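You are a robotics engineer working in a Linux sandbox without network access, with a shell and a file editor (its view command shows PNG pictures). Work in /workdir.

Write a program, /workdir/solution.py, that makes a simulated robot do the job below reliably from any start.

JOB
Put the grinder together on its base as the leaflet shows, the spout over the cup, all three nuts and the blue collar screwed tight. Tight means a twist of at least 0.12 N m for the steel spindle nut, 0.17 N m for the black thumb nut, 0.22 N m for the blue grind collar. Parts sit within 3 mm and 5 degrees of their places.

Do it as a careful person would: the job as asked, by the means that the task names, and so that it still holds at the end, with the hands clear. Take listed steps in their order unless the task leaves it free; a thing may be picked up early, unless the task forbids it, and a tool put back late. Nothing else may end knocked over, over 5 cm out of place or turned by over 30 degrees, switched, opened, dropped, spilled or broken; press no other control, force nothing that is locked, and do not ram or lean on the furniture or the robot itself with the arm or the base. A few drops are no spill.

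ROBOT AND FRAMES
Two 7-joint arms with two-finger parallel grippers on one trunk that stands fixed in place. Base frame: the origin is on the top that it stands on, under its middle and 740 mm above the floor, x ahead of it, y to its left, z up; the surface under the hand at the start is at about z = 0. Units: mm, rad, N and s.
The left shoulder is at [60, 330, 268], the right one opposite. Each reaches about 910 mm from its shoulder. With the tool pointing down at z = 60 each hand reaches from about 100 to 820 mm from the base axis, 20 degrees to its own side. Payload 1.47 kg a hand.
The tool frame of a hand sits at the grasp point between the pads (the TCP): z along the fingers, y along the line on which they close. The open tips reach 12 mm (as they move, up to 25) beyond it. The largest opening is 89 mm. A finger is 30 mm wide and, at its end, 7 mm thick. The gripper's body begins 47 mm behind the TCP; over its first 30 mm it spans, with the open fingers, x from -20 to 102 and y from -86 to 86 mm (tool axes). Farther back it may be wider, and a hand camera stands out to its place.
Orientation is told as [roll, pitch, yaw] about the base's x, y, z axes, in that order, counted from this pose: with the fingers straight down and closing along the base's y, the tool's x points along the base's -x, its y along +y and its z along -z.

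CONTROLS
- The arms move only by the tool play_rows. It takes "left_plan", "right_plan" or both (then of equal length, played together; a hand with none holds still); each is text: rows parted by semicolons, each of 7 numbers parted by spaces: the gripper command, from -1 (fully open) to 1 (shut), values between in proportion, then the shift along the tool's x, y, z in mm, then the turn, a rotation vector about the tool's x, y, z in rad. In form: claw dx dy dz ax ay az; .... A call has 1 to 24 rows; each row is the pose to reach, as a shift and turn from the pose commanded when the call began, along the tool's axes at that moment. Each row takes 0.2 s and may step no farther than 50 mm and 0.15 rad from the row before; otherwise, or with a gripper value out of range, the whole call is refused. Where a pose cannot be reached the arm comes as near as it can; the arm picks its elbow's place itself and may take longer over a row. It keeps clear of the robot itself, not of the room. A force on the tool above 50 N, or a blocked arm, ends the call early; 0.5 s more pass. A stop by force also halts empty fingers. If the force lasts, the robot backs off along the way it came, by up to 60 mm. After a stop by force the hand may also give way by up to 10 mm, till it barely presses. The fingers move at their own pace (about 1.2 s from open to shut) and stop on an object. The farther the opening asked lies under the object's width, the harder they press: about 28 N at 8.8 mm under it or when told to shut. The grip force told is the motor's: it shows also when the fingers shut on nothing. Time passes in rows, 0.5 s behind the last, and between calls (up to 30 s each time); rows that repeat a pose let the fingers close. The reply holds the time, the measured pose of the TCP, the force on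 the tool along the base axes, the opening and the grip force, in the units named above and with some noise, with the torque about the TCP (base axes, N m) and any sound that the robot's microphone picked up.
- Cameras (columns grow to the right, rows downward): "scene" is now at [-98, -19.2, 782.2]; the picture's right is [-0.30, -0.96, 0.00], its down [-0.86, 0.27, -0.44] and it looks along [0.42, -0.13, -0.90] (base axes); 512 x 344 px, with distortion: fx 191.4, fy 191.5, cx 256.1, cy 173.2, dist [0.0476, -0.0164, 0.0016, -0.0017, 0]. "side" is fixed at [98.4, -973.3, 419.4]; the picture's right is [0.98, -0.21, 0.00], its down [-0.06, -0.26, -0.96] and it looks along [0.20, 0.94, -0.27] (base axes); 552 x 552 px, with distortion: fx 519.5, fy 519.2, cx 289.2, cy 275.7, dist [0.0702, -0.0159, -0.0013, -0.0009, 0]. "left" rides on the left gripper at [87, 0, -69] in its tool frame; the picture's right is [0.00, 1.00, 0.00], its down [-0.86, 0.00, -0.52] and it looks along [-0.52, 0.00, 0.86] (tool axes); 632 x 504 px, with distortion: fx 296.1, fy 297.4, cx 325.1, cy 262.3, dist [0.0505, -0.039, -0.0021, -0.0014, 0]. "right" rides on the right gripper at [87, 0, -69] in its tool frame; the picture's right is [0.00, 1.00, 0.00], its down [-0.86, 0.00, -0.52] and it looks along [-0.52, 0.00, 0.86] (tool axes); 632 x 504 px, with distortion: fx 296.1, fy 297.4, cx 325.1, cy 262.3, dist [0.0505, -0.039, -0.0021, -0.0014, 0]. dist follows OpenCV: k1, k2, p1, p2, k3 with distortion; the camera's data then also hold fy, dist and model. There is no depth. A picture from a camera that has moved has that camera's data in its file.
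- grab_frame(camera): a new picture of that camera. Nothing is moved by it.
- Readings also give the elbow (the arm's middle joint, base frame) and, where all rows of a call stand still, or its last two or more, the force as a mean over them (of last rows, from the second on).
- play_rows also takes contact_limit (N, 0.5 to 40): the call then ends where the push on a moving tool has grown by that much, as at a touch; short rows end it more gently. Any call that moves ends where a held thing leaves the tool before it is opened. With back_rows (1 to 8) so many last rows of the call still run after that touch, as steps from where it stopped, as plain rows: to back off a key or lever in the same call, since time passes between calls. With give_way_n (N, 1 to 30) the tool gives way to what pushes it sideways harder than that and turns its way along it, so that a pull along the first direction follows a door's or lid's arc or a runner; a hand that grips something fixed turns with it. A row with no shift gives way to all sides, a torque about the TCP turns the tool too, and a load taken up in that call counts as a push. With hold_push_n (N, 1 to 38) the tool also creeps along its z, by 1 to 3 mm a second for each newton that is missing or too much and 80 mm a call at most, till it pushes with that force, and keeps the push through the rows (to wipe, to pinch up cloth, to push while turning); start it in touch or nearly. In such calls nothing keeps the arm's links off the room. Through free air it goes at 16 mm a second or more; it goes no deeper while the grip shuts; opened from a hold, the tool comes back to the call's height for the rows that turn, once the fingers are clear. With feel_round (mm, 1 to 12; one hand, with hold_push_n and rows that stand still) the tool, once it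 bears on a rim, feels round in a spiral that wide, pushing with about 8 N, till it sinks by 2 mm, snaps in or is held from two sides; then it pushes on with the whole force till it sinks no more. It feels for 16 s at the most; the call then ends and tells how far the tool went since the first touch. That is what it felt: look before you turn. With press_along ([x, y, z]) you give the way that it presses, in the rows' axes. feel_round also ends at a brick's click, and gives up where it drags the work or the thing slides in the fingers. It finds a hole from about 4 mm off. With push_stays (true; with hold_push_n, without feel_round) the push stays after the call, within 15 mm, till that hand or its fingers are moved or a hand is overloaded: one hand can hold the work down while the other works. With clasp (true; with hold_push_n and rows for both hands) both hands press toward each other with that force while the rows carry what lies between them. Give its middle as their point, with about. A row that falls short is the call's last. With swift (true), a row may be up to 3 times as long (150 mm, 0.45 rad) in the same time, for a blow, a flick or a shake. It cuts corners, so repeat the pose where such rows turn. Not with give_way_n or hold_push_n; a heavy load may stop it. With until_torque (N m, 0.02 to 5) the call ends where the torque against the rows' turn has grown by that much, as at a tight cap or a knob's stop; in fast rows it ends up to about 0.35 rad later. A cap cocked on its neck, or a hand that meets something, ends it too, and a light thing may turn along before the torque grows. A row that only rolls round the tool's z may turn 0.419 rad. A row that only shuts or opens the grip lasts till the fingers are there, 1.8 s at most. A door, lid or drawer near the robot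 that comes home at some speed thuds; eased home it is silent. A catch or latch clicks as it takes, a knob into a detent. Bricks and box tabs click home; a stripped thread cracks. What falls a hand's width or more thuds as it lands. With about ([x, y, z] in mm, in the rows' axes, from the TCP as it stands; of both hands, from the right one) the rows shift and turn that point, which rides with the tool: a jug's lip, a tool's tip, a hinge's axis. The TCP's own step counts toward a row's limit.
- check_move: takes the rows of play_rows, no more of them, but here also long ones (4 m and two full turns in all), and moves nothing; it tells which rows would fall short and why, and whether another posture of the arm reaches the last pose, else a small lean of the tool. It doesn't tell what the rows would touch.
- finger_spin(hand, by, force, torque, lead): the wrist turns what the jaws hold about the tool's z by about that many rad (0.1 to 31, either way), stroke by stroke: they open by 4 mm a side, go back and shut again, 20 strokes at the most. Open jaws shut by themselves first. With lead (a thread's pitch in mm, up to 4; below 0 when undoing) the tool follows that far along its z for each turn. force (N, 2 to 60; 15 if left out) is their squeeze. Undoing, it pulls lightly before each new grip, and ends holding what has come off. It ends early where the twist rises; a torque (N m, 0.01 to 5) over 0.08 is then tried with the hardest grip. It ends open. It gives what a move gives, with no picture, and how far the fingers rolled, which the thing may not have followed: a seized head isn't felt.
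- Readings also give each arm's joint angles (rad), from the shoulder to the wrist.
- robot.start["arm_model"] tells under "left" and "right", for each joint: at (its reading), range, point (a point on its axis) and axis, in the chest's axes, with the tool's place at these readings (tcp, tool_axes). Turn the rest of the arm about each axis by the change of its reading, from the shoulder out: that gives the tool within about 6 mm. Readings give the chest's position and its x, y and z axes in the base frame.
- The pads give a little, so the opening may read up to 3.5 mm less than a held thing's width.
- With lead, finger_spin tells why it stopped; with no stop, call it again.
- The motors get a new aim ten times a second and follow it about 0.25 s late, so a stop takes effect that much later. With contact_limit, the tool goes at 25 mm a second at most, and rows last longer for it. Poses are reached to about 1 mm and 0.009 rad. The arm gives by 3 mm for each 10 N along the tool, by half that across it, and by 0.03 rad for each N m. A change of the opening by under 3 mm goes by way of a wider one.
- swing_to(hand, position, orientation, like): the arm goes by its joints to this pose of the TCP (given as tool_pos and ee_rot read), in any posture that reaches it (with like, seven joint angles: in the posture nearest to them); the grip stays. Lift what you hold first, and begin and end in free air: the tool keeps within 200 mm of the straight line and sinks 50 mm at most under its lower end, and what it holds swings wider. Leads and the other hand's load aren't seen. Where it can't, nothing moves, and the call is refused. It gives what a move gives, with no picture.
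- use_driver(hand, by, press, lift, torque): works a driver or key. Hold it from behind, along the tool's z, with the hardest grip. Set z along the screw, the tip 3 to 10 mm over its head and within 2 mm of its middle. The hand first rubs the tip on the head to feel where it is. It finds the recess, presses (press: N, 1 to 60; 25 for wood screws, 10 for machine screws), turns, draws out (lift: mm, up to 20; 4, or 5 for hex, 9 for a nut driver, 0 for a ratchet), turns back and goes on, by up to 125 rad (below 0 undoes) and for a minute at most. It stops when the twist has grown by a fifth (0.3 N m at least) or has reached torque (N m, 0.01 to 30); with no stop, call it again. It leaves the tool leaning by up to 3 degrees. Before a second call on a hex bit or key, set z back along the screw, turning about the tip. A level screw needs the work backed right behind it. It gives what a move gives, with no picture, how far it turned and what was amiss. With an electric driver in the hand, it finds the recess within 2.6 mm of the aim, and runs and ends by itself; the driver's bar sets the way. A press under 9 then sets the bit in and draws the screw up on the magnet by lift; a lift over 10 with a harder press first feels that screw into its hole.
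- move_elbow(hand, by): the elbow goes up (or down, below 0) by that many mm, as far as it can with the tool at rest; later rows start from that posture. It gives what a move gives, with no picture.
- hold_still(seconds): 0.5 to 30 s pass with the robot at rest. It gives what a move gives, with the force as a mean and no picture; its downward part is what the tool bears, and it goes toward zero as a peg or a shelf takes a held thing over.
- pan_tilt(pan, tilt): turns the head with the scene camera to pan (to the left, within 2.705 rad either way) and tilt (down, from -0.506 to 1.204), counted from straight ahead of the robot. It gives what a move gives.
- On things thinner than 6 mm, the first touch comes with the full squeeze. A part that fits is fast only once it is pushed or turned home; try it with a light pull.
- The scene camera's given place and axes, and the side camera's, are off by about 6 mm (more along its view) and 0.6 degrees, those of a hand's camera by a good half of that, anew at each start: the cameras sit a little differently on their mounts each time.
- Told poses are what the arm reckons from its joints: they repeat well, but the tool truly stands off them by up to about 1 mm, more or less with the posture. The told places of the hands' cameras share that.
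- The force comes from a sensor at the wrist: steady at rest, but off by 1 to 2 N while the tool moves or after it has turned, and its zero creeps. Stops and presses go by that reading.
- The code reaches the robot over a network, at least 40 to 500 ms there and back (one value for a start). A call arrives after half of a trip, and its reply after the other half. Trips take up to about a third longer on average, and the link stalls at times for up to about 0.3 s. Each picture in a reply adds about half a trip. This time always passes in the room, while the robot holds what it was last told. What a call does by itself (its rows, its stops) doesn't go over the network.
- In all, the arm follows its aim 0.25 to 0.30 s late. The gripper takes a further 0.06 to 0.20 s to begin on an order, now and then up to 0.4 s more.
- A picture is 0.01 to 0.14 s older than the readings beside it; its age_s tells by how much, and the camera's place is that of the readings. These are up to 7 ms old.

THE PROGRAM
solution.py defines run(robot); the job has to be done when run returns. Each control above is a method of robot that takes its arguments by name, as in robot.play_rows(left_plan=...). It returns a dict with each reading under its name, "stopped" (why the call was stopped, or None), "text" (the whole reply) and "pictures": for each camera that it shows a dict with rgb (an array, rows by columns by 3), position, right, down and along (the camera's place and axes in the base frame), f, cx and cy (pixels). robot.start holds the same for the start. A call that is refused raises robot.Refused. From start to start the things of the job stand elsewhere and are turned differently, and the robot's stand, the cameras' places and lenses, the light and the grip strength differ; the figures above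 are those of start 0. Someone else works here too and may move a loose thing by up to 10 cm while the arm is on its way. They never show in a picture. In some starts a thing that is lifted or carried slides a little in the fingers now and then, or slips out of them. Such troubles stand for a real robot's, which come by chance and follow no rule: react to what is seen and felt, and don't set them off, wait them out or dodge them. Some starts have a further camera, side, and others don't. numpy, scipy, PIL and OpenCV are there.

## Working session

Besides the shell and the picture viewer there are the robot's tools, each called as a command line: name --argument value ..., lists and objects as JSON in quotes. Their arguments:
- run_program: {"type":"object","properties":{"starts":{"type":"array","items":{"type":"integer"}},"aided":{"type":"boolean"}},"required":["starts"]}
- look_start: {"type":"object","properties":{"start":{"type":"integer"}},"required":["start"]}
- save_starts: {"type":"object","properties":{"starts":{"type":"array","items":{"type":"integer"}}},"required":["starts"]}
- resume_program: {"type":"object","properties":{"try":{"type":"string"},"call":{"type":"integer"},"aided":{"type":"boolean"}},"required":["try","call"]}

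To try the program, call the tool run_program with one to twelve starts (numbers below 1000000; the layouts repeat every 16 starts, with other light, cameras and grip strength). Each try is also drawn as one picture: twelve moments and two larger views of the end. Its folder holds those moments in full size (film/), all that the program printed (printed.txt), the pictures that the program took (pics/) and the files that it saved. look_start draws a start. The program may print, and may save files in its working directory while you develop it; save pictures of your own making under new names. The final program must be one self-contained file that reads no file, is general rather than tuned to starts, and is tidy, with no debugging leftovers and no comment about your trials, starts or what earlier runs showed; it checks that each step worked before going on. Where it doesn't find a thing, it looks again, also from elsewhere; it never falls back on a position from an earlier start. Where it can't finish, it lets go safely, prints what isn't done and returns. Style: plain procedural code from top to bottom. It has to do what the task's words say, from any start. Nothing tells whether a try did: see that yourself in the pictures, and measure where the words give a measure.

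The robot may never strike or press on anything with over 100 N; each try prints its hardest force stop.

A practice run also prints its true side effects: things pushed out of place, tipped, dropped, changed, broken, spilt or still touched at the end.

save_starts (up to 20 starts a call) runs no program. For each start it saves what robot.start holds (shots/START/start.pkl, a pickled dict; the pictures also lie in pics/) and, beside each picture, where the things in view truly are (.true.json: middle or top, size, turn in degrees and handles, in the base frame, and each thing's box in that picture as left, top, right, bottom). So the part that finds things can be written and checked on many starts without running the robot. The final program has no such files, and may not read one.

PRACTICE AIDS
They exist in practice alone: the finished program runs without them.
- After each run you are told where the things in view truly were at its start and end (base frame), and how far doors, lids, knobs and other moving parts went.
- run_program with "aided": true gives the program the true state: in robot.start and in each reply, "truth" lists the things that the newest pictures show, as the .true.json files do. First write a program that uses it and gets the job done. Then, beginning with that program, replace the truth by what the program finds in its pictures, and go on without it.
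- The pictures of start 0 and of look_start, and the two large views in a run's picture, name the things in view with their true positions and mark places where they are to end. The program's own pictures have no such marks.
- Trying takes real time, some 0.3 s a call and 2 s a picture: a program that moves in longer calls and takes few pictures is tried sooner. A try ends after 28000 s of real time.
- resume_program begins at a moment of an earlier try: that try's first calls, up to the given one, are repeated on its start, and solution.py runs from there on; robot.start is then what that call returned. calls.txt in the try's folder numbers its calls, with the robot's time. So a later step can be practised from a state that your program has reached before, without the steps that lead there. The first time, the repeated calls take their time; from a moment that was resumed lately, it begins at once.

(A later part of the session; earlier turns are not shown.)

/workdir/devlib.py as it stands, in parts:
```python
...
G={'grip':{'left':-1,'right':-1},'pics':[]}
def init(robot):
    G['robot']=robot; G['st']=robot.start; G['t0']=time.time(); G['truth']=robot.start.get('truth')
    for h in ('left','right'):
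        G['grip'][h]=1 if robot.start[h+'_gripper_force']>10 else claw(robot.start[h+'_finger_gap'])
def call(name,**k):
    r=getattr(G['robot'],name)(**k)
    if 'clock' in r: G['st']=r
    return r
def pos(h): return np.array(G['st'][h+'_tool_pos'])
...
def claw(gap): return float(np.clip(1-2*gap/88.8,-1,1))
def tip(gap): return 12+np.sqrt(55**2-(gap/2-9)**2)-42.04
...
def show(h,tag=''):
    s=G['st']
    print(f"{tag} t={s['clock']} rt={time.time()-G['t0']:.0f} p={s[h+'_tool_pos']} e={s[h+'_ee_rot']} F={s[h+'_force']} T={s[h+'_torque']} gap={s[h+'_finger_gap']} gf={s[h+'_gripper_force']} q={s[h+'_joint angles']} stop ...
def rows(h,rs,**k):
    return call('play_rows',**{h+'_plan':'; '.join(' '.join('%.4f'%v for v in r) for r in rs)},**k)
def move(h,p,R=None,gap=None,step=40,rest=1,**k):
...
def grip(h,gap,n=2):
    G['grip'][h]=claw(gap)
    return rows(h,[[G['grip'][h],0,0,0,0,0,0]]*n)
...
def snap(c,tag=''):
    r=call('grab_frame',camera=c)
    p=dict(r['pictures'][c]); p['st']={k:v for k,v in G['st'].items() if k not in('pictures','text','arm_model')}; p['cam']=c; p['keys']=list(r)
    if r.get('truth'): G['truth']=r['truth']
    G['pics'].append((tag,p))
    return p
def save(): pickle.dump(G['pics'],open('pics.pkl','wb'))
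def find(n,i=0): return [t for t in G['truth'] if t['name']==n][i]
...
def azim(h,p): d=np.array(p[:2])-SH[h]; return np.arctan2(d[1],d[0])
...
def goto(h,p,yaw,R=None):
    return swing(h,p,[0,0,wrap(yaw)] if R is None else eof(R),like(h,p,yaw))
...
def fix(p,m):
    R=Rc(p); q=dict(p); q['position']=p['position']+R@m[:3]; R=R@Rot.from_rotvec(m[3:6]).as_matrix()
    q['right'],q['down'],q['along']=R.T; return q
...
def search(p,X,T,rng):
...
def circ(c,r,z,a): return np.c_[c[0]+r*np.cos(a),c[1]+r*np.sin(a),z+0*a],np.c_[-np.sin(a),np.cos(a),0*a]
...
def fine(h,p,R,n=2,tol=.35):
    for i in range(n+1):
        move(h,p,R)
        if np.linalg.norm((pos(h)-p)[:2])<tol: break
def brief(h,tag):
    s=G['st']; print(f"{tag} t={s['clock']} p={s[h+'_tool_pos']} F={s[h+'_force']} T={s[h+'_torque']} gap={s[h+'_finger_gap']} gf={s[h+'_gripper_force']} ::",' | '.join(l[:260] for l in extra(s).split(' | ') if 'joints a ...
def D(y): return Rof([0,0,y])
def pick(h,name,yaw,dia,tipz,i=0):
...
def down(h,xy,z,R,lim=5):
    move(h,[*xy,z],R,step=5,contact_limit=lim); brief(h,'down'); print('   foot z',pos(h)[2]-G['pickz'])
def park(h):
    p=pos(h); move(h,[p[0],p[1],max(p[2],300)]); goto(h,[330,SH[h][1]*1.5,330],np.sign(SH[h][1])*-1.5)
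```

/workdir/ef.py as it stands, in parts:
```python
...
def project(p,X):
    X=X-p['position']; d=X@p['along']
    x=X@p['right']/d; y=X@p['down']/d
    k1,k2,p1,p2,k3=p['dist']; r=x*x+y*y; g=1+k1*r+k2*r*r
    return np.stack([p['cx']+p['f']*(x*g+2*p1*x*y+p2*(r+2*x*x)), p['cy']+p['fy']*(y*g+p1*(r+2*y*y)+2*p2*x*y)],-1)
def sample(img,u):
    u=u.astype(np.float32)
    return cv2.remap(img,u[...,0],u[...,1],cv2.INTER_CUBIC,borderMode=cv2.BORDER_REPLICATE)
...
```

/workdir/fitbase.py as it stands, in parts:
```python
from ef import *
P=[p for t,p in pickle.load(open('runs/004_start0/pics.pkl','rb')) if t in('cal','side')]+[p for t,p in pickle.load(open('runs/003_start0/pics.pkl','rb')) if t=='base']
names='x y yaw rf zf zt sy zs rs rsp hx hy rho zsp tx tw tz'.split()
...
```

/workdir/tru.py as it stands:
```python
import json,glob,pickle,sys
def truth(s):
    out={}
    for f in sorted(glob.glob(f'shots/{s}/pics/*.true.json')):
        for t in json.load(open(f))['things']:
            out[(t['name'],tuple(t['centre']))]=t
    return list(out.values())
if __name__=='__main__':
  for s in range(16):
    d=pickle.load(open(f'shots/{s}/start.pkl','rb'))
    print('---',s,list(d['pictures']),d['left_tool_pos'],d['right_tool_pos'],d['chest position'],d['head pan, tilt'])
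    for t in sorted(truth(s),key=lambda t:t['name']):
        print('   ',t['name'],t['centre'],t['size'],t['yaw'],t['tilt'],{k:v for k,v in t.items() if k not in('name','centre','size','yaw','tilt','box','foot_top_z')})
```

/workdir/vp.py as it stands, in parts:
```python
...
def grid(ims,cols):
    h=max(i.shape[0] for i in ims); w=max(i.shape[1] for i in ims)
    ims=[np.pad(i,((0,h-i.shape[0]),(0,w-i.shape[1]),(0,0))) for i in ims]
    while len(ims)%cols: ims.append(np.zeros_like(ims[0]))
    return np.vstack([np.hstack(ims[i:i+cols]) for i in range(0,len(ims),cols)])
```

resume_program --try "006_start8" --call 172 --aided true

```text
start 8: the program ran to its end; ended at 360 s after 8 calls; force stops 0; side effects: none; picture: runs/007_start8/film.png
truly, at the start (base frame, mm): copper grounds cup middle [183.0, 170.0, 29.0], turned 3.0 degrees; brass bush middle [452.0, -83.0, 4.0], turned -176.0 degrees; white sweeper wheel middle [336.0, -272.0, 5.0], turned 86.0 degrees; cone burr middle [271.0, -296.0, 9.0], turned -93.0 degrees; green feed worm middle [378.0, -362.0, 6.0], turned -39.0 degrees; burr housing middle [451.0, 119.0, 28.0], turned 72.0 degrees; grey ring burr middle [299.0, 95.0, 19.0], turned -68.0 degrees; red throat seal middle [348.0, 339.0, 8.0], turned 82.0 degrees; clear bean hopper middle [411.0, -518.0, 34.0], turned 138.0 degrees; yellow finger guard middle [201.0, 79.0, 13.0], turned 107.0 degrees; black hopper lid middle [250.0, -441.0, 13.0], turned 117.0 degrees; steel spindle nut middle [362.0, -422.0, 7.0], turned -169.0 degrees; black thumb nut middle [243.0, 214.0, 8.0], turned 141.0 degrees; black thumb nut middle [299.0, 175.0, 8.0], turned -18.0 degrees; blue grind collar middle [89.0, -141.0, 16.0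], turned -54.0 degrees; grinder base middle [315.0, -100.0, 72.0], turned -90.0 degrees
truly, at the end (base frame, mm): copper grounds cup middle [267.0, -100.0, 38.0], turned -124.0 degrees; brass bush middle [350.0, -100.0, 88.0], turned -170.0 degrees; white sweeper wheel middle [350.0, -100.0, 97.0], turned 113.0 degrees; cone burr middle [350.0, -100.0, 111.0], turned -64.0 degrees; green feed worm middle [350.0, -100.0, 126.0], turned 6.0 degrees; burr housing middle [451.0, 119.0, 28.0], turned 72.0 degrees; grey ring burr middle [299.0, 95.0, 19.0], turned -68.0 degrees; red throat seal middle [348.0, 339.0, 8.0], turned 82.0 degrees; clear bean hopper middle [411.0, -518.0, 34.0], turned 138.0 degrees; yellow finger guard middle [201.0, 79.0, 13.0], turned 107.0 degrees; black hopper lid middle [250.0, -441.0, 13.0], turned 117.0 degrees; steel spindle nut middle [350.0, -100.0, 139.0], turned -123.0 degrees; black thumb nut middle [243.0, 214.0, 8.0], turned 141.0 degrees; black thumb nut middle [299.0, 175.0, 8.0], turned -18.0 degrees; blue grind collar middle [89.0, -141.0, 16.0], turned -54.0 degrees; grinder base middle [315.0, -100.0, 72.0], turned -90.0 degrees
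gap=20.9 gf=28.4 q=[0.639, -0.255, 0.03, 2.489, 0.009, 0.908, -0.009] stop=stopped in row 4 (right hand): the force on the tool changed by as much as was asked; the commanded pose now lies on the row's line, as far along as the tool got :: right joints allow a turn about the tool's z of: [3.142, -3.142] | stopped in row 4 (right hand): the force on the tool changed by as much as was asked; the commanded pose now lies on the row's line, as far along as the tool got []
push t=211.0 p=[350.6, -100.0, 165.7] F=[-1.6, -0.9, 4.0] T=[0.01, 0.06, 0.01] gap=20.9 gf=27.7 :: 
   foot z 138.6
spin t=239.0 rt=52 p=[350.5, -99.6, 164.7] e=[0.003, 0.009, -2.194] F=[0.4, -0.2, 0.4] T=[0.04, 0.05, 0.0] gap=32.0 gf=0.0 q=[0.569, -0.257, 0.099, 2.503, 0.031, 0.885, -0.302] stop=None :: fingers rolled: 6.004 | strokes: 4 []
   foot z 137.6
[{'name': 'steel spindle nut', 'centre': [350.0, -100.0, 144.0], 'size': [21.0, 21.0, 13.0], 'yaw': -99.0, 'tilt': 0, 'foot_top_z': [138.0, 151.0]}]
spin t=302.3 rt=180 p=[351.3, -100.0, 162.1] e=[-0.002, 0.01, 0.936] F=[-0.2, -0.8, 0.2] T=[0.1, -0.03, 0.07] gap=32.0 gf=0.1 q=[0.019, -0.293, 0.634, 2.484, 0.211, 0.915, 2.707] stop=None :: fingers rolled: 18.85 | strokes: 7 []
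   foot z 135.0
[{'name': 'steel spindle nut', 'centre': [350.0, -100.0, 141.0], 'size': [21.0, 21.0, 13.0], 'yaw': -101.0, 'tilt': 0, 'foot_top_z': [135.0, 148.0]}]
spin t=360.2 rt=322 p=[350.5, -100.0, 159.6] e=[0.009, 0.014, 1.269] F=[-0.2, -0.6, 0.5] T=[0.1, -0.04, 0.06] gap=31.7 gf=0.0 q=[-0.133, -0.321, 0.78, 2.48, 0.279, 0.929, 2.32] stop=the twist at the wrist rose to the torque asked for :: fingers rolled: 12.462 | strokes: 6 | stopped: the twist at the wrist rose to the torque asked for []
   foot z 132.5
[{'name': 'steel spindle nut', 'centre': [350.0, -100.0, 139.0], 'size': [21.0, 21.0, 13.0], 'yaw': -123.0, 'tilt': 0, 'foot_top_z': [133.0, 146.0]}]
{'stopped': 'the twist at the wrist rose to the torque asked for', 'clock': 360.2, 'right_tool_pos': [350.5, -100.0, 159.6], 'right_ee_rot': [0.009, 0.014, 1.269], 'right_force': [-0.2, -0.6, 0.5], 'right_mean force': [-0.21, -0.44, 0.33], 'right_torque': [0.1, -0.04, 0.06], 'right_finger_gap': 31.7, 'right_gripper_force': 0.0, 'right_joint angles': [-0.133, -0.321, 0.78, 2.48, 0.279, 0.929, 2.32], 'right_elbow': [8.1, -286.0, 557.8], 'chest position': [0.0, 0.0, 268.1], 'chest axes': [[1.0, 0.0, 0.0], [0.0, 1.0, 0.0], [0.0, 0.0, 1.0]], 'head pan, tilt': [-0.112, 1.124], 'fingers rolled': 12.462, 'strokes': 6}
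```

```bash
cd /workdir; ls runs; head -c 3000 runs/007*/printed.txt
```

```text
002_start0
003_start0
004_start0
005_start14
006_start8
007_start8
resume t=209.8 rt=0 p=[350.8, -100.2, 168.2] e=[0.0, 0.0, -2.47] F=[0.4, -0.1, 0.0] T=[0.0, 0.08, -0.01] gap=20.9 gf=28.4 q=[0.639, -0.255, 0.03, 2.489, 0.009, 0.908, -0.009] stop=stopped in row 4 (right hand): the force on the tool changed by as much as was asked; the commanded pose now lies on the row's line, as far along as the tool got :: right joints allow a turn about the tool's z of: [3.142, -3.142] | stopped in row 4 (right hand): the force on the tool changed by as much as was asked; the commanded pose now lies on the row's line, as far along as the tool got []
push t=211.0 p=[350.6, -100.0, 165.7] F=[-1.6, -0.9, 4.0] T=[0.01, 0.06, 0.01] gap=20.9 gf=27.7 :: 
   foot z 138.6
spin t=239.0 rt=52 p=[350.5, -99.6, 164.7] e=[0.003, 0.009, -2.194] F=[0.4, -0.2, 0.4] T=[0.04, 0.05, 0.0] gap=32.0 gf=0.0 q=[0.569, -0.257, 0.099, 2.503, 0.031, 0.885, -0.302] stop=None :: fingers rolled: 6.004 | strokes: 4 []
   foot z 137.6
[{'name': 'steel spindle nut', 'centre': [350.0, -100.0, 144.0], 'size': [21.0, 21.0, 13.0], 'yaw': -99.0, 'tilt': 0, 'foot_top_z': [138.0, 151.0]}]
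spin t=302.3 rt=180 p=[351.3, -100.0, 162.1] e=[-0.002, 0.01, 0.936] F=[-0.2, -0.8, 0.2] T=[0.1, -0.03, 0.07] gap=32.0 gf=0.1 q=[0.019, -0.293, 0.634, 2.484, 0.211, 0.915, 2.707] stop=None :: fingers rolled: 18.85 | strokes: 7 []
   foot z 135.0
[{'name': 'steel spindle nut', 'centre': [350.0, -100.0, 141.0], 'size': [21.0, 21.0, 13.0], 'yaw': -101.0, 'tilt': 0, 'foot_top_z': [135.0, 148.0]}]
spin t=360.2 rt=322 p=[350.5, -100.0, 159.6] e=[0.009, 0.014, 1.269] F=[-0.2, -0.6, 0.5] T=[0.1, -0.04, 0.06] gap=31.7 gf=0.0 q=[-0.133, -0.321, 0.78, 2.48, 0.279, 0.929, 2.32] stop=the twist at the wrist rose to the torque asked for :: fingers rolled: 12.462 | strokes: 6 | stopped: the twist at the wrist rose to the torque asked for []
   foot z 132.5
[{'name': 'steel spindle nut', 'centre': [350.0, -100.0, 139.0], 'size': [21.0, 21.0, 13.0], 'yaw': -123.0, 'tilt': 0, 'foot_top_z': [133.0, 146.0]}]
{'stopped': 'the twist at the wrist rose to the torque asked for', 'clock': 360.2, 'right_tool_pos': [350.5, -100.0, 159.6], 'right_ee_rot': [0.009, 0.014, 1.269], 'right_force': [-0.2, -0.6, 0.5], 'right_mean force': [-0.21, -0.44, 0.33], 'right_torque': [0.1, -0.04, 0.06], 'right_finger_gap': 31.7, 'right_gripper_force': 0.0, 'right_joint angles': [-0.133, -0.321, 0.78, 2.48, 0.279, 0.929, 2.32], 'right_elbow': [8.1, -286.0, 557.8], 'chest position': [0.0, 0.0, 268.1], 'chest axes': [[1.0, 0.0, 0.0], [0.0, 1.0, 0.0], [0.0, 0.0, 1.0]], 'head pan, tilt': [-0.112, 1.124], 'fingers rolled': 12.462, 'strokes': 6}
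```

```bash
cd /workdir; cat > prof.py <<'E'
from ef import *
from tru import truth
def cutview(p,c,R,Z,ppm=5):
    "resample picture on the vertical plane through c that faces the camera"
    d=np.array([c[0],c[1],0])-p['position']; d[2]=0; d/=np.linalg.norm(d); s=np.array([d[1],-d[0],0])
    a=np.arange(-R,R,1/ppm); z=np.arange(Z,-15,-1/ppm)
    X=np.array([c[0],c[1],0])+a[None,:,None]*s+z[:,None,None]*np.array([0,0,1.])
    im=sample(p['rgb'],project(p,X))[...,::-1].copy()
    im=(255*(im/255.)**.7).astype('uint8')
    for v in range(-R//10*10,R,10): cv2.line(im,(int((v+R)*ppm),0),(int((v+R)*ppm),8),(0,255,255),1)
    for v in range(0,Z,10): cv2.line(im,(0,int((Z-v)*ppm)),(8,int((Z-v)*ppm)),(0,255,255),1)
    return im
def topview(p,c,z,R,ppm=4,yaw=0):
    a=np.arange(-R,R,1/ppm); u=np.array([np.cos(yaw),np.sin(yaw),0]); v=np.array([np.sin(yaw),-np.cos(yaw),0])
    X=np.array([c[0],c[1],z])+a[None,:,None]*u+a[:,None,None]*v
    im=sample(p['rgb'],project(p,X))[...,::-1].copy()
    im=(255*(im/255.)**.7).astype('uint8')
    for v in range(-R//10*10,R,10):
        for w in range(-R//10*10,R,10): cv2.circle(im,(int((v+R)*ppm),int((w+R)*ppm)),1 if v or w else 3,(0,255,255),-1)
    return im
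E
python3 - <<'E'
from prof import *
P3=pickle.load(open('runs/003_start0/pics.pkl','rb'))
m=np.array([1.57,0.03,-.9,-.005,.003,.003])
c=np.array([413,71])+24*np.array([np.cos(np.radians(103)),np.sin(np.radians(103))])
ims=[topview(P3[12][1],c,56,90,3,np.radians(13)),topview(P3[12][1],c,6,90,3,np.radians(13)),topview(fix(P3[29][1],m),c-[0,1.5],6,90,3,np.radians(13))]
ims+=[cutview(fix(P3[31][1],m),c-[0,1.5],90,90,3),cutview(P3[12][1],c,90,90,3),cutview(fix(P3[28][1],m),c-[0,1.5],90,90,3)]
cv2.imwrite('v/a.png',grid(ims,3))
E
```

```text
(no output)
```

View /workdir/v/a.png

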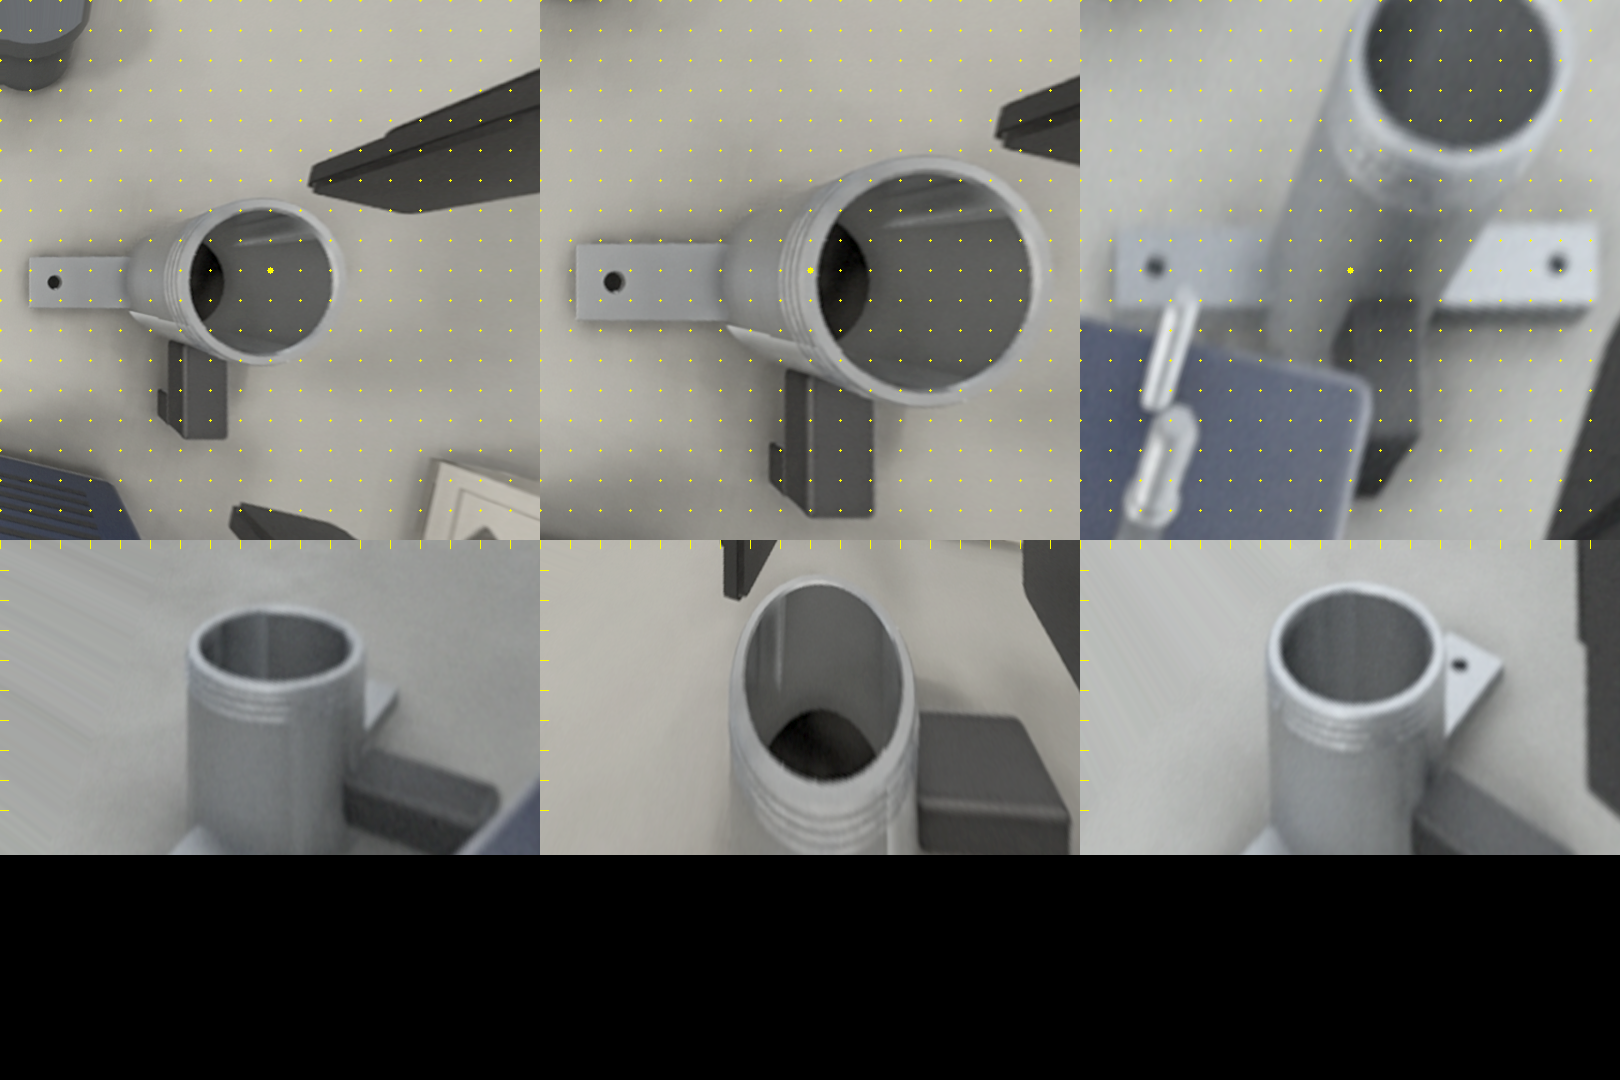

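```bash
cd /workdir; cat >> devlib.py <<'E'
def housingmodel(b,p):
    R=Rot.from_euler('z',b[2]).as_matrix(); o=np.array([b[0],b[1],b[3]]); eye=R.T@(p['position']-o)
    ph=np.arctan2(eye[1],eye[0]); a=np.linspace(-np.pi,np.pi,40,endpoint=False)
    E=[circ((0,0),24.5,56,a),circ((0,0),29,56,ph+np.pi+a/2.2)]
    for s in(1,-1):
        E.append(circ((0,66*s),3.5,6,a[::3]))
        for t in(1,-1): E.append((np.c_[np.full(10,13*t),s*np.linspace(35,76,10),np.full(10,6)],np.tile([0,1.,0],(10,1))))
    X=np.vstack([e[0] for e in E]); T=np.vstack([e[1] for e in E])
    d=eye-X; Q=X[:,None]+d[:,None]/np.linalg.norm(d,axis=1)[:,None,None]*np.linspace(2,120,40)[None,:,None]
    hid=((np.hypot(Q[...,0],Q[...,1])<30)&(Q[...,2]<56)).any(1)
    return X@R.T+o,T@R.T,~hid
def fithousing(P,b):
    x=np.array(b,float)
    for rng in(8,5,3,2,2):
        obs=[]
        for p in P:
            X,T,v=housingmodel(x,p); u,n,ok=search(p,X,T,rng); obs.append((u,n,ok&v))
        res=lambda x:np.concatenate([((project(p,housingmodel(x,p)[0])-u)*n).sum(1)[ok] for p,(u,n,ok) in zip(P,obs)])
        r=least_squares(res,x,loss='cauchy',f_scale=rng/5,x_scale='jac',max_nfev=15); x=r.x
    print('housing',np.median(abs(r.fun)),len(r.fun),x*[1,1,57.3,1]); return x
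def screw(h,dia,lead,torque,push=3,n=11,maxit=12):
    op=claw(dia+9); G['grip'][h]=1
    for i in range(maxit):
        a=0.41
        rs=[[1,0,0,0,0,0,0]]+[[1,0,0,0,0,0,a*k] for k in range(1,n+1)]
        rows(h,rs,hold_push_n=push,until_torque=0.08); brief(h,f' stroke {i}'); print('   foot z',round(pos(h)[2]-G['pickz'],1),G['st'][h+'_ee_rot'])
        if G['st']['stopped']: break
        rows(h,[[op,0,0,0,0,0,0]]+[[op,0,0,0,0,0,-a*k] for k in range(1,n+1)]); brief(h,' back')
    rows(h,[[1,0,0,0,0,0,0.03*k] for k in range(1,24)],until_torque=torque); show(h,'final')
    call('hold_still',seconds=.5); brief(h,'held')
    grip(h,dia+9); brief(h,'open')
E
cat > exp.py <<'E'
def put(h,name,xy,yaw,zover,foot,dia,op=10):
    goto(h,[*xy,max(215,G['pickz']+zover+30)],yaw); fine(h,[*xy,G['pickz']+zover],D(yaw)); snap(h,'over '+name)
    down(h,xy,G['pickz']+foot-3,D(yaw))
    if pos(h)[2]-G['pickz']>foot+3:
        rows(h,[[1,0,0,0,0,0,0]]*2,hold_push_n=8,feel_round=4); brief(h,'feel'); print('   foot z',pos(h)[2]-G['pickz'])
        down(h,pos(h)[:2],G['pickz']+foot-3,D(yaw))
    snap(h,'seated '+name)
def up(h,z,name):
    move(h,[*pos(h)[:2],z]); snap(h,'placed '+name); print([t for t in G['truth'] if name in t['name']]); save()
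def run(robot):
    init(robot); h='right'; G['pickz']=27.1
    B={'right':np.array([349.96,-101.0]),'left':np.array([349.07,-99.71])}
    M={'right':np.array([2.57,-1.55,1.59,-12.71e-3,1.42e-3,5.3e-3]),'left':np.array([-1.04,-0.73,-0.6,2.74e-3,0.77e-3,-7.82e-3])}
    screw(h,21,1,0.12,n=7)
    up(h,200,'steel'); park(h)
    h='left'; xy=B[h]
    hy=np.radians(72+90); c=np.array([451,119])+22*np.array([np.cos(hy),np.sin(hy)])
    yaw=hy; grip(h,76); P=[]
    goto(h,[*c,200],yaw); move(h,np.array([*c,130])-D(yaw)@[70,0,0],D(yaw)); P.append(fix(snap(h,'mid housing'),M[h]))
    move(h,[*c,100],D(yaw)); P.append(fix(snap(h,'low housing'),M[h]))
    x=fithousing(P,[*c,hy,0]); yaw=x[2]; z=32+tip(58)
    fine(h,[*x[:2],z+8],D(yaw)); move(h,[*x[:2],z],D(yaw),step=5,contact_limit=4); snap(h,'low housing'); grip(h,0); brief(h,'shut'); G['pickz']=pos(h)[2]
    x=fithousing([fix(snap(h,'shut housing'),M[h])],x)
    move(h,[*x[:2],240],D(yaw)); brief(h,'lifted'); snap(h,'held housing')
    put(h,'housing',xy,0,110,80,58); grip(h,70); up(h,220,'housing')
    for i,s in((0,1),(1,-1)):
        snap('scene')
        cs=[t for t in G['truth'] if t['name']=='black thumb nut']; k=int(np.argmin([t['centre'][2] for t in cs]))
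        pick(h,'black thumb nut',azim(h,cs[k]['centre'])+np.pi,24,4,k)
        st=xy+[0,66*s]; yaw=azim(h,st)+np.pi+2.0
        goto(h,[*st,215],yaw); fine(h,[*st,G['pickz']+108],D(yaw)); snap(h,'over thumb')
        down(h,st,G['pickz']+86,D(yaw),3)
        rows(h,[[1,0,0,0,0,0,0]]*3,hold_push_n=4); brief(h,'push'); print('   foot z',pos(h)[2]-G['pickz'])
        screw(h,24,1,0.2)
        up(h,220,'thumb')
    snap('scene')
E
cat devlib.py exp.py > solution.py
```

```text
(no output)
```

resume_program --try "006_start8" --call 172 --aided true

```text
start 8: the program ran to its end; ended at 404 s after 110 calls; force stops 0; side effects: none; picture: runs/008_start8/film.png
truly, at the start (base frame, mm): copper grounds cup middle [183.0, 170.0, 29.0], turned 3.0 degrees; brass bush middle [452.0, -83.0, 4.0], turned -176.0 degrees; white sweeper wheel middle [336.0, -272.0, 5.0], turned 86.0 degrees; cone burr middle [271.0, -296.0, 9.0], turned -93.0 degrees; green feed worm middle [378.0, -362.0, 6.0], turned -39.0 degrees; burr housing middle [451.0, 119.0, 28.0], turned 72.0 degrees; grey ring burr middle [299.0, 95.0, 19.0], turned -68.0 degrees; red throat seal middle [348.0, 339.0, 8.0], turned 82.0 degrees; clear bean hopper middle [411.0, -518.0, 34.0], turned 138.0 degrees; yellow finger guard middle [201.0, 79.0, 13.0], turned 107.0 degrees; black hopper lid middle [250.0, -441.0, 13.0], turned 117.0 degrees; steel spindle nut middle [362.0, -422.0, 7.0], turned -169.0 degrees; black thumb nut middle [243.0, 214.0, 8.0], turned 141.0 degrees; black thumb nut middle [299.0, 175.0, 8.0], turned -18.0 degrees; blue grind collar middle [89.0, -141.0, 16.0], turned -54.0 degrees; grinder base middle [315.0, -100.0, 72.0], turned -90.0 degrees
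truly, at the end (base frame, mm): copper grounds cup middle [266.0, -100.0, 38.0], turned -124.0 degrees; white sweeper wheel middle [349.0, -100.0, 97.0], turned 113.0 degrees; cone burr middle [349.0, -100.0, 111.0], turned -64.0 degrees; green feed worm middle [349.0, -101.0, 126.0], turned 6.0 degrees; burr housing middle [327.0, -99.0, 106.0], turned -90.0 degrees; grey ring burr middle [299.0, 95.0, 19.0], turned -68.0 degrees; red throat seal middle [348.0, 339.0, 8.0], turned 82.0 degrees; clear bean hopper middle [411.0, -518.0, 34.0], turned 138.0 degrees; yellow finger guard middle [201.0, 79.0, 13.0], turned 107.0 degrees; black hopper lid middle [250.0, -441.0, 13.0], turned 117.0 degrees; steel spindle nut middle [349.0, -100.0, 145.0], turned 45.0 degrees; black thumb nut middle [350.0, -34.0, 95.0], turned 104.0 degrees; black thumb nut middle [349.0, -166.0, 97.0], turned 60.0 degrees; blue grind collar middle [89.0, -141.0, 16.0], turned -54.0 degrees; grinder base middle [314.0, -100.0, 72.0], turned -90.0 degrees; leaflet middle [653.0, -145.0, 133.0], turned -87.0 degrees
9 :: stopped in row 4 (left hand): the force on the tool changed by as much as was asked; the commanded pose now lies on the row's line, as far along as the tool got
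   foot z 98.6
push t=362.6 p=[349.4, -166.6, 126.7] F=[-0.3, -1.6, 3.3] T=[-0.06, -0.06, -0.01] gap=23.2 gf=28.1 :: 
   foot z 97.80000000000001
 stroke 0 t=367.0 p=[351.1, -166.8, 120.3] F=[5.0, -6.7, 1.0] T=[0.19, -0.1, -0.01] gap=23.2 gf=27.8 :: 
   foot z 91.4 [-0.005, -0.003, -0.413]
 back t=370.6 p=[348.4, -165.7, 118.8] F=[-0.3, -0.2, -0.5] T=[0.03, -0.06, 0.0] gap=33.7 gf=0.0 :: 
 stroke 1 t=375.6 p=[350.0, -166.5, 118.4] F=[2.7, -4.7, 1.4] T=[0.25, -0.02, 0.03] gap=23.9 gf=27.3 :: 
   foot z 89.5 [-0.004, -0.003, -0.415]
 back t=379.0 p=[348.4, -165.8, 117.1] F=[0.0, 0.4, -0.3] T=[-0.06, -0.01, 0.0] gap=32.8 gf=0.0 :: 
 stroke 2 t=383.9 p=[349.9, -166.3, 116.2] F=[2.8, -4.5, 2.0] T=[0.13, 0.02, 0.01] gap=23.6 gf=28.2 :: 
   foot z 87.3 [-0.005, 0.0, -0.412]
 back t=387.6 p=[348.6, -165.6, 114.7] F=[0.0, -0.1, 0.5] T=[-0.01, 0.0, 0.0] gap=33.1 gf=0.1 :: 
 stroke 3 t=391.9 p=[349.5, -166.3, 114.3] F=[1.9, -4.2, 1.9] T=[0.2, 0.02, 0.0] gap=23.6 gf=27.8 :: 
   foot z 85.4 [-0.003, -0.002, -0.417]
 back t=395.3 p=[349.5, -165.8, 113.1] F=[-0.7, -0.4, 0.5] T=[0.05, -0.1, -0.01] gap=33.1 gf=0.0 :: 
 stroke 4 t=397.9 p=[349.4, -166.7, 113.1] F=[-1.1, -0.3, 0.8] T=[0.1, -0.03, 0.01] gap=23.6 gf=28.0 :: stopped in row 5 (left hand): the torque grew by the amount asked; the commanded pose is now the measured one
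   foot z 84.2 [-0.007, -0.002, -2.998]
final t=400.1 rt=487 p=[349.3, -166.7, 113.0] e=[-0.01, 0.0, 3.073] F=[-0.3, 0.0, 0.5] T=[-0.01, 0.04, -0.07] gap=23.6 gf=27.8 q=[0.873, 0.483, 0.202, 1.742, -0.124, 0.937, 1.058] stop=stopped in row 9 (left hand): the torque grew by the amount asked; the commanded pose is now the measured one :: left joints allow a turn about the tool's z of: [4.538, -2.618] | stopped in row 9 (left hand): the torque grew by the amount asked; the commanded pose is now the measured one []
held t=401.2 p=[349.3, -166.7, 113.0] F=[-0.2, -0.4, 0.4] T=[0.01, 0.0, -0.05] gap=23.6 gf=28.2 :: 
open t=402.7 p=[349.4, -166.9, 113.4] F=[0.0, -1.0, 1.1] T=[0.1, -0.02, 0.0] gap=32.4 gf=0.0 :: 
[{'name': 'black thumb nut', 'centre': [350.0, -34.0, 95.0], 'size': [24.0, 24.0, 15.0], 'yaw': 104.0, 'tilt': 0, 'foot_top_z': [88.0, 103.0]}, {'name': 'black thumb nut', 'centre': [349.0, -166.0, 97.0], 'size': [24.0, 24.0, 15.0], 'yaw': 60.0, 'tilt': 0, 'foot_top_z': [89.0, 104.0]}]
```

```bash
cd /workdir; cut -c1-210 runs/008*/printed.txt | sed 's/the commanded pose now.*//' | grep -v "^ back.*:: $"; tail -1 runs/008*/calls.txt
```

```text
 stroke 0 t=212.3 p=[350.2, -100.2, 165.4] F=[0.3, -0.1, 0.5] T=[0.05, 0.03, 0.06] gap=20.9 gf=28.1 :: stopped in row 8 (right hand): the torque grew by the amount asked; the commanded pose is now the measured 
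   foot z 138.3 [-0.002, 0.004, 1.382]
final t=217.5 rt=27 p=[350.2, -100.1, 165.3] e=[-0.002, 0.003, 0.7] F=[-0.5, -0.3, 0.1] T=[0.05, -0.06, 0.05] gap=20.9 gf=27.7 q=[0.216, -0.276, 0.443, 2.489, 0.145, 0.911, 2.995] stop=None :: right joints allo
held t=218.6 p=[350.2, -100.1, 165.3] F=[-0.3, -0.2, 0.2] T=[0.02, -0.05, 0.04] gap=20.9 gf=27.6 :: 
open t=219.8 p=[350.2, -100.1, 165.3] F=[0.0, -0.2, 0.2] T=[0.01, -0.01, 0.04] gap=30.1 gf=0.1 :: 
[{'name': 'steel spindle nut', 'centre': [350.0, -100.0, 145.0], 'size': [21.0, 21.0, 13.0], 'yaw': 67.0, 'tilt': 0, 'foot_top_z': [138.0, 151.0]}]
housing 0.5569631151414652 223 [430.59 126.25 161.83   1.24]
shut t=240.0 p=[430.9, 125.8, 53.3] F=[0.0, -0.2, 0.0] T=[0.1, 0.0, -0.02] gap=58.9 gf=27.4 :: 
housing 0.3700716723961471 93 [428.98 126.87 161.43  -0.11]
lifted t=242.1 p=[429.4, 126.7, 239.4] F=[0.1, 0.2, -2.3] T=[-0.03, 0.04, 0.01] gap=58.9 gf=27.8 :: 
down t=251.3 p=[349.8, -100.1, 131.6] F=[1.0, 0.4, 1.8] T=[0.0, -0.02, 0.03] gap=58.9 gf=26.9 :: 
   foot z 78.3
[{'name': 'burr housing', 'centre': [328.0, -100.0, 106.0], 'size': [158.0, 102.0, 56.0], 'yaw': -90.0, 'tilt': 0, 'foot_top_z': [78.0, 134.0]}]
at black thumb nut t=268.4 p=[243.3, 214.0, 28.9] F=[-0.2, -0.1, -0.6] T=[0.02, -0.03, 0.0] gap=39.6 gf=0.1 :: 
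shut t=269.9 p=[243.2, 214.0, 28.9] F=[0.0, 0.0, -0.3] T=[0.0, 0.02, 0.01] gap=23.6 gf=27.9 :: 
lifted t=271.9 p=[242.3, 214.7, 214.9] F=[-0.1, -0.2, -0.7] T=[0.04, -0.01, 0.0] gap=23.6 gf=28.0 :: 
down t=279.6 p=[350.0, -34.6, 121.2] F=[0.4, -1.1, 0.8] T=[0.0, 0.01, 0.02] gap=23.6 gf=28.1 :: stopped in row 6 (left hand): the force on the tool changed by as much as was asked; 
   foot z 92.30000000000001
push t=280.8 p=[350.1, -34.7, 121.2] F=[-0.9, 0.9, 4.7] T=[0.13, 0.15, 0.02] gap=23.6 gf=28.1 :: 
   foot z 92.30000000000001
 stroke 0 t=284.3 p=[350.4, -34.3, 120.3] F=[0.4, -0.3, 3.6] T=[0.14, 0.11, 0.02] gap=23.6 gf=27.6 :: 
   foot z 91.4 [0.0, -0.002, -0.272]
 stroke 1 t=293.0 p=[350.4, -34.5, 119.0] F=[0.9, -1.1, 1.5] T=[0.14, 0.07, 0.02] gap=23.9 gf=27.5 :: 
   foot z 90.1 [0.0, 0.002, -0.267]
 stroke 2 t=301.9 p=[350.6, -34.5, 117.8] F=[3.0, -1.6, 3.0] T=[0.2, 0.08, -0.01] gap=23.2 gf=27.9 :: 
   foot z 88.9 [0.003, 0.0, -0.269]
 stroke 3 t=309.8 p=[350.3, -34.5, 116.2] F=[1.4, -0.7, 1.3] T=[0.12, 0.13, 0.01] gap=23.9 gf=27.8 :: 
   foot z 87.3 [0.0, -0.003, -0.268]
 stroke 4 t=317.6 p=[350.4, -34.5, 115.4] F=[0.1, 0.1, 4.0] T=[0.16, 0.12, 0.02] gap=23.6 gf=28.3 :: 
   foot z 86.5 [0.004, 0.002, -0.271]
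 stroke 5 t=325.9 p=[350.3, -34.3, 113.2] F=[0.0, -0.7, 1.2] T=[0.02, 0.01, -0.02] gap=23.6 gf=27.8 :: stopped in row 12 (left hand): the torque grew by the amount asked; the commanded pose is now the measured 
   foot z 84.3 [-0.007, 0.003, 0.082]
final t=332.4 rt=304 p=[350.3, -34.5, 113.1] e=[-0.007, 0.003, -0.6] F=[0.2, -0.4, 0.0] T=[0.08, 0.01, 0.01] gap=23.2 gf=28.2 q=[0.213, 0.192, 0.696, 2.215, -0.164, 0.787, -2.724] stop=None :: left joints allow
held t=333.4 p=[350.3, -34.5, 113.1] F=[0.5, -0.8, -0.1] T=[0.05, 0.08, 0.0] gap=23.2 gf=28.0 :: 
open t=334.9 p=[350.3, -34.5, 113.0] F=[0.5, -0.5, 0.0] T=[0.08, 0.08, 0.0] gap=33.1 gf=0.0 :: 
[{'name': 'black thumb nut', 'centre': [350.0, -34.0, 95.0], 'size': [24.0, 24.0, 15.0], 'yaw': 104.0, 'tilt': 0, 'foot_top_z': [88.0, 103.0]}, {'name': 'black thumb nut', 'centre': [299.0, 175.0, 8.0], 'size':
at black thumb nut t=349.6 p=[299.1, 175.6, 28.8] F=[0.0, -0.2, 0.5] T=[0.04, 0.0, 0.01] gap=40.3 gf=0.1 :: 
shut t=351.4 p=[299.0, 175.6, 28.9] F=[0.1, -0.2, 0.5] T=[0.03, 0.02, 0.01] gap=23.2 gf=27.6 :: 
lifted t=353.3 p=[297.4, 174.2, 214.4] F=[0.1, 0.1, -0.3] T=[-0.03, 0.02, 0.0] gap=23.2 gf=27.9 :: 
down t=361.3 p=[348.9, -166.0, 127.5] F=[0.3, -1.0, 0.0] T=[-0.07, -0.06, 0.0] gap=23.2 gf=27.9 :: stopped in row 4 (left hand): the force on the tool changed by as much as was asked; 
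   foot z 98.6
push t=362.6 p=[349.4, -166.6, 126.7] F=[-0.3, -1.6, 3.3] T=[-0.06, -0.06, -0.01] gap=23.2 gf=28.1 :: 
   foot z 97.80000000000001
 stroke 0 t=367.0 p=[351.1, -166.8, 120.3] F=[5.0, -6.7, 1.0] T=[0.19, -0.1, -0.01] gap=23.2 gf=27.8 :: 
   foot z 91.4 [-0.005, -0.003, -0.413]
 stroke 1 t=375.6 p=[350.0, -166.5, 118.4] F=[2.7, -4.7, 1.4] T=[0.25, -0.02, 0.03] gap=23.9 gf=27.3 :: 
   foot z 89.5 [-0.004, -0.003, -0.415]
 stroke 2 t=383.9 p=[349.9, -166.3, 116.2] F=[2.8, -4.5, 2.0] T=[0.13, 0.02, 0.01] gap=23.6 gf=28.2 :: 
   foot z 87.3 [-0.005, 0.0, -0.412]
 stroke 3 t=391.9 p=[349.5, -166.3, 114.3] F=[1.9, -4.2, 1.9] T=[0.2, 0.02, 0.0] gap=23.6 gf=27.8 :: 
   foot z 85.4 [-0.003, -0.002, -0.417]
 stroke 4 t=397.9 p=[349.4, -166.7, 113.1] F=[-1.1, -0.3, 0.8] T=[0.1, -0.03, 0.01] gap=23.6 gf=28.0 :: stopped in row 5 (left hand): the torque grew by the amount asked; the commanded pose is now the measured 
   foot z 84.2 [-0.007, -0.002, -2.998]
final t=400.1 rt=487 p=[349.3, -166.7, 113.0] e=[-0.01, 0.0, 3.073] F=[-0.3, 0.0, 0.5] T=[-0.01, 0.04, -0.07] gap=23.6 gf=27.8 q=[0.873, 0.483, 0.202, 1.742, -0.124, 0.937, 1.058] stop=stopped in row 9 (left ha
held t=401.2 p=[349.3, -166.7, 113.0] F=[-0.2, -0.4, 0.4] T=[0.01, 0.0, -0.05] gap=23.6 gf=28.2 :: 
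open t=402.7 p=[349.4, -166.9, 113.4] F=[0.0, -1.0, 1.1] T=[0.1, -0.02, 0.0] gap=32.4 gf=0.0 :: 
[{'name': 'black thumb nut', 'centre': [350.0, -34.0, 95.0], 'size': [24.0, 24.0, 15.0], 'yaw': 104.0, 'tilt': 0, 'foot_top_z': [88.0, 103.0]}, {'name': 'black thumb nut', 'centre': [349.0, -166.0, 97.0], 'size
282 404.3 s grab_frame
```

```bash
cd /workdir; cat >> devlib.py <<'E'
def screw(h,dia,lead,torque,zmin,n=11,maxit=12,pushes=1,probe=True):
    op=claw(dia+9); G['grip'][h]=1; a=0.41; s=1 if h=='right' else -1
    for i in range(maxit):
        room=2.6-s*G['st'][h+'_joint angles'][6]; m=int(min(13,room/a))
        if m>1:
            rs=[[1,0,0,0,0,0,0]]+[[1,0,0,0 if i<pushes else lead*a*k/6.283,0,0,a*k] for k in range(1,m+1)]
            z0=pos(h)[2]
            rows(h,rs,until_torque=0.11,**({'hold_push_n':3} if i<pushes else {})); brief(h,f' stroke {i} {m}'); print('   foot z',round(pos(h)[2]-G['pickz'],1),G['st'][h+'_joint angles'][6])
            if G['st']['stopped']:
                for k in range(8):
                    rows(h,[[1,0,0,0,0,0,0.04]]*4); print('    step',G['st'][h+'_ee_rot'][2],G['st'][h+'_torque'][2])
                    if abs(G['st'][h+'_torque'][2])>torque: break
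                rows(h,[[1,0,0,0,0,0,0.03*k] for k in range(1,16)],until_torque=0.05); print('    until',G['st'][h+'_ee_rot'][2],G['st'][h+'_torque'][2],G['st']['stopped'])
                if G['st']['stopped']: break
        m=int((2.5+s*G['st'][h+'_joint angles'][6])/a); dz=min(0,pos(h)[2]-zmin-lead)
        rows(h,[[op,0,0,0,0,0,0]]+[[op,0,0,dz,0,0,-a*k] for k in range(1,m+1)])
    grip(h,dia+9); brief(h,'open')
E
cat > exp.py <<'E'
def put(h,name,xy,yaw,zover,foot,dia,lim=5):
    goto(h,[*xy,max(215,G['pickz']+zover+25)],yaw); fine(h,[*xy,G['pickz']+zover],D(yaw)); snap(h,'over '+name)
    down(h,xy,G['pickz']+foot-8,D(yaw),lim)
    if pos(h)[2]-G['pickz']>foot+6:
        rows(h,[[1,0,0,0,0,0,0]]*2,hold_push_n=8,feel_round=4); brief(h,'feel'); print('   foot z',pos(h)[2]-G['pickz'])
    else:
        rows(h,[[1,0,0,0,0,0,0]]*5,hold_push_n=6); brief(h,'push'); print('   foot z',pos(h)[2]-G['pickz'])
def up(h,z,name):
    move(h,[*pos(h)[:2],z]); snap(h,'placed '+name); print([(t['centre'],t['yaw'],t['tilt'],t['foot_top_z']) for t in G['truth'] if name in t['name']]); save()
def get(h,name,dia,tipz,rel=0):
    snap('scene'); 
    c=find(name)['centre'] if [t for t in G['truth'] if t['name']==name] else None
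    pick(h,name,azim(h,c)+np.pi+rel,dia,tipz); move(h,[*pos(h)[:2],290])
def run(robot):
    init(robot); h='right'; G['pickz']=27.1
    B={'right':np.array([350.1,-100.6]),'left':np.array([349.3,-99.9])}
    M={'right':np.array([2.57,-1.55,1.59,-12.71e-3,1.42e-3,5.3e-3]),'left':np.array([-1.04,-0.73,-0.6,2.74e-3,0.77e-3,-7.82e-3])}
    screw(h,21,1,0.17,160)
    up(h,200,'steel'); park(h)
    h='left'; xy=B[h]
    x=[430.2,126.4,np.radians(161.7)]; yaw=x[2]; z=32+tip(58); grip(h,76)
    goto(h,[*x[:2],150],yaw); fine(h,[*x[:2],z+30],D(yaw)); move(h,[*x[:2],z],D(yaw),step=5,contact_limit=4); grip(h,0); G['pickz']=pos(h)[2]
    move(h,[*x[:2],240],D(yaw))
    put(h,'housing',xy,0,110,78,58); grip(h,70); up(h,260,'housing')
    yb={k:azim(k,B[k])+np.pi for k in B}
    try:
        get(h,'grey ring burr',57,29.5); put(h,'ring',xy,yb[h],150,106,57); grip(h,68); up(h,260,'ring')
        get(h,'blue grind collar',55,21); put(h,'collar',xy,yb[h]+2.2,152,132,55,3); screw(h,55,2,0.3,150,pushes=3); up(h,260,'collar')
        get(h,'red throat seal',49,9); put(h,'seal',xy,yb[h],168,149,49); grip(h,60); up(h,260,'seal'); park(h)
        h='right'; xy=B[h]
        get(h,'clear bean hopper',58,48); put(h,'hopper',xy,yb[h],175,150,58); grip(h,68); up(h,290,'hopper'); park(h)
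        h='left'; xy=B[h]
        get(h,'yellow finger guard',14,12); put(h,'guard',xy,yb[h],232,185,14); grip(h,20); up(h,300,'guard'); park(h)
        h='right'; xy=B[h]
        get(h,'black hopper lid',18,13); put(h,'lid',xy,yb[h],232,214,18); grip(h,30); up(h,320,'lid')
        snap('side','end')
    except Exception as e: print('EXC',repr(e))
    save()
E
cat devlib.py exp.py > solution.py; (top -b -d 60 -n 8 | grep "%Cpu" > v/top.txt &)
```

```text
(no output)
```

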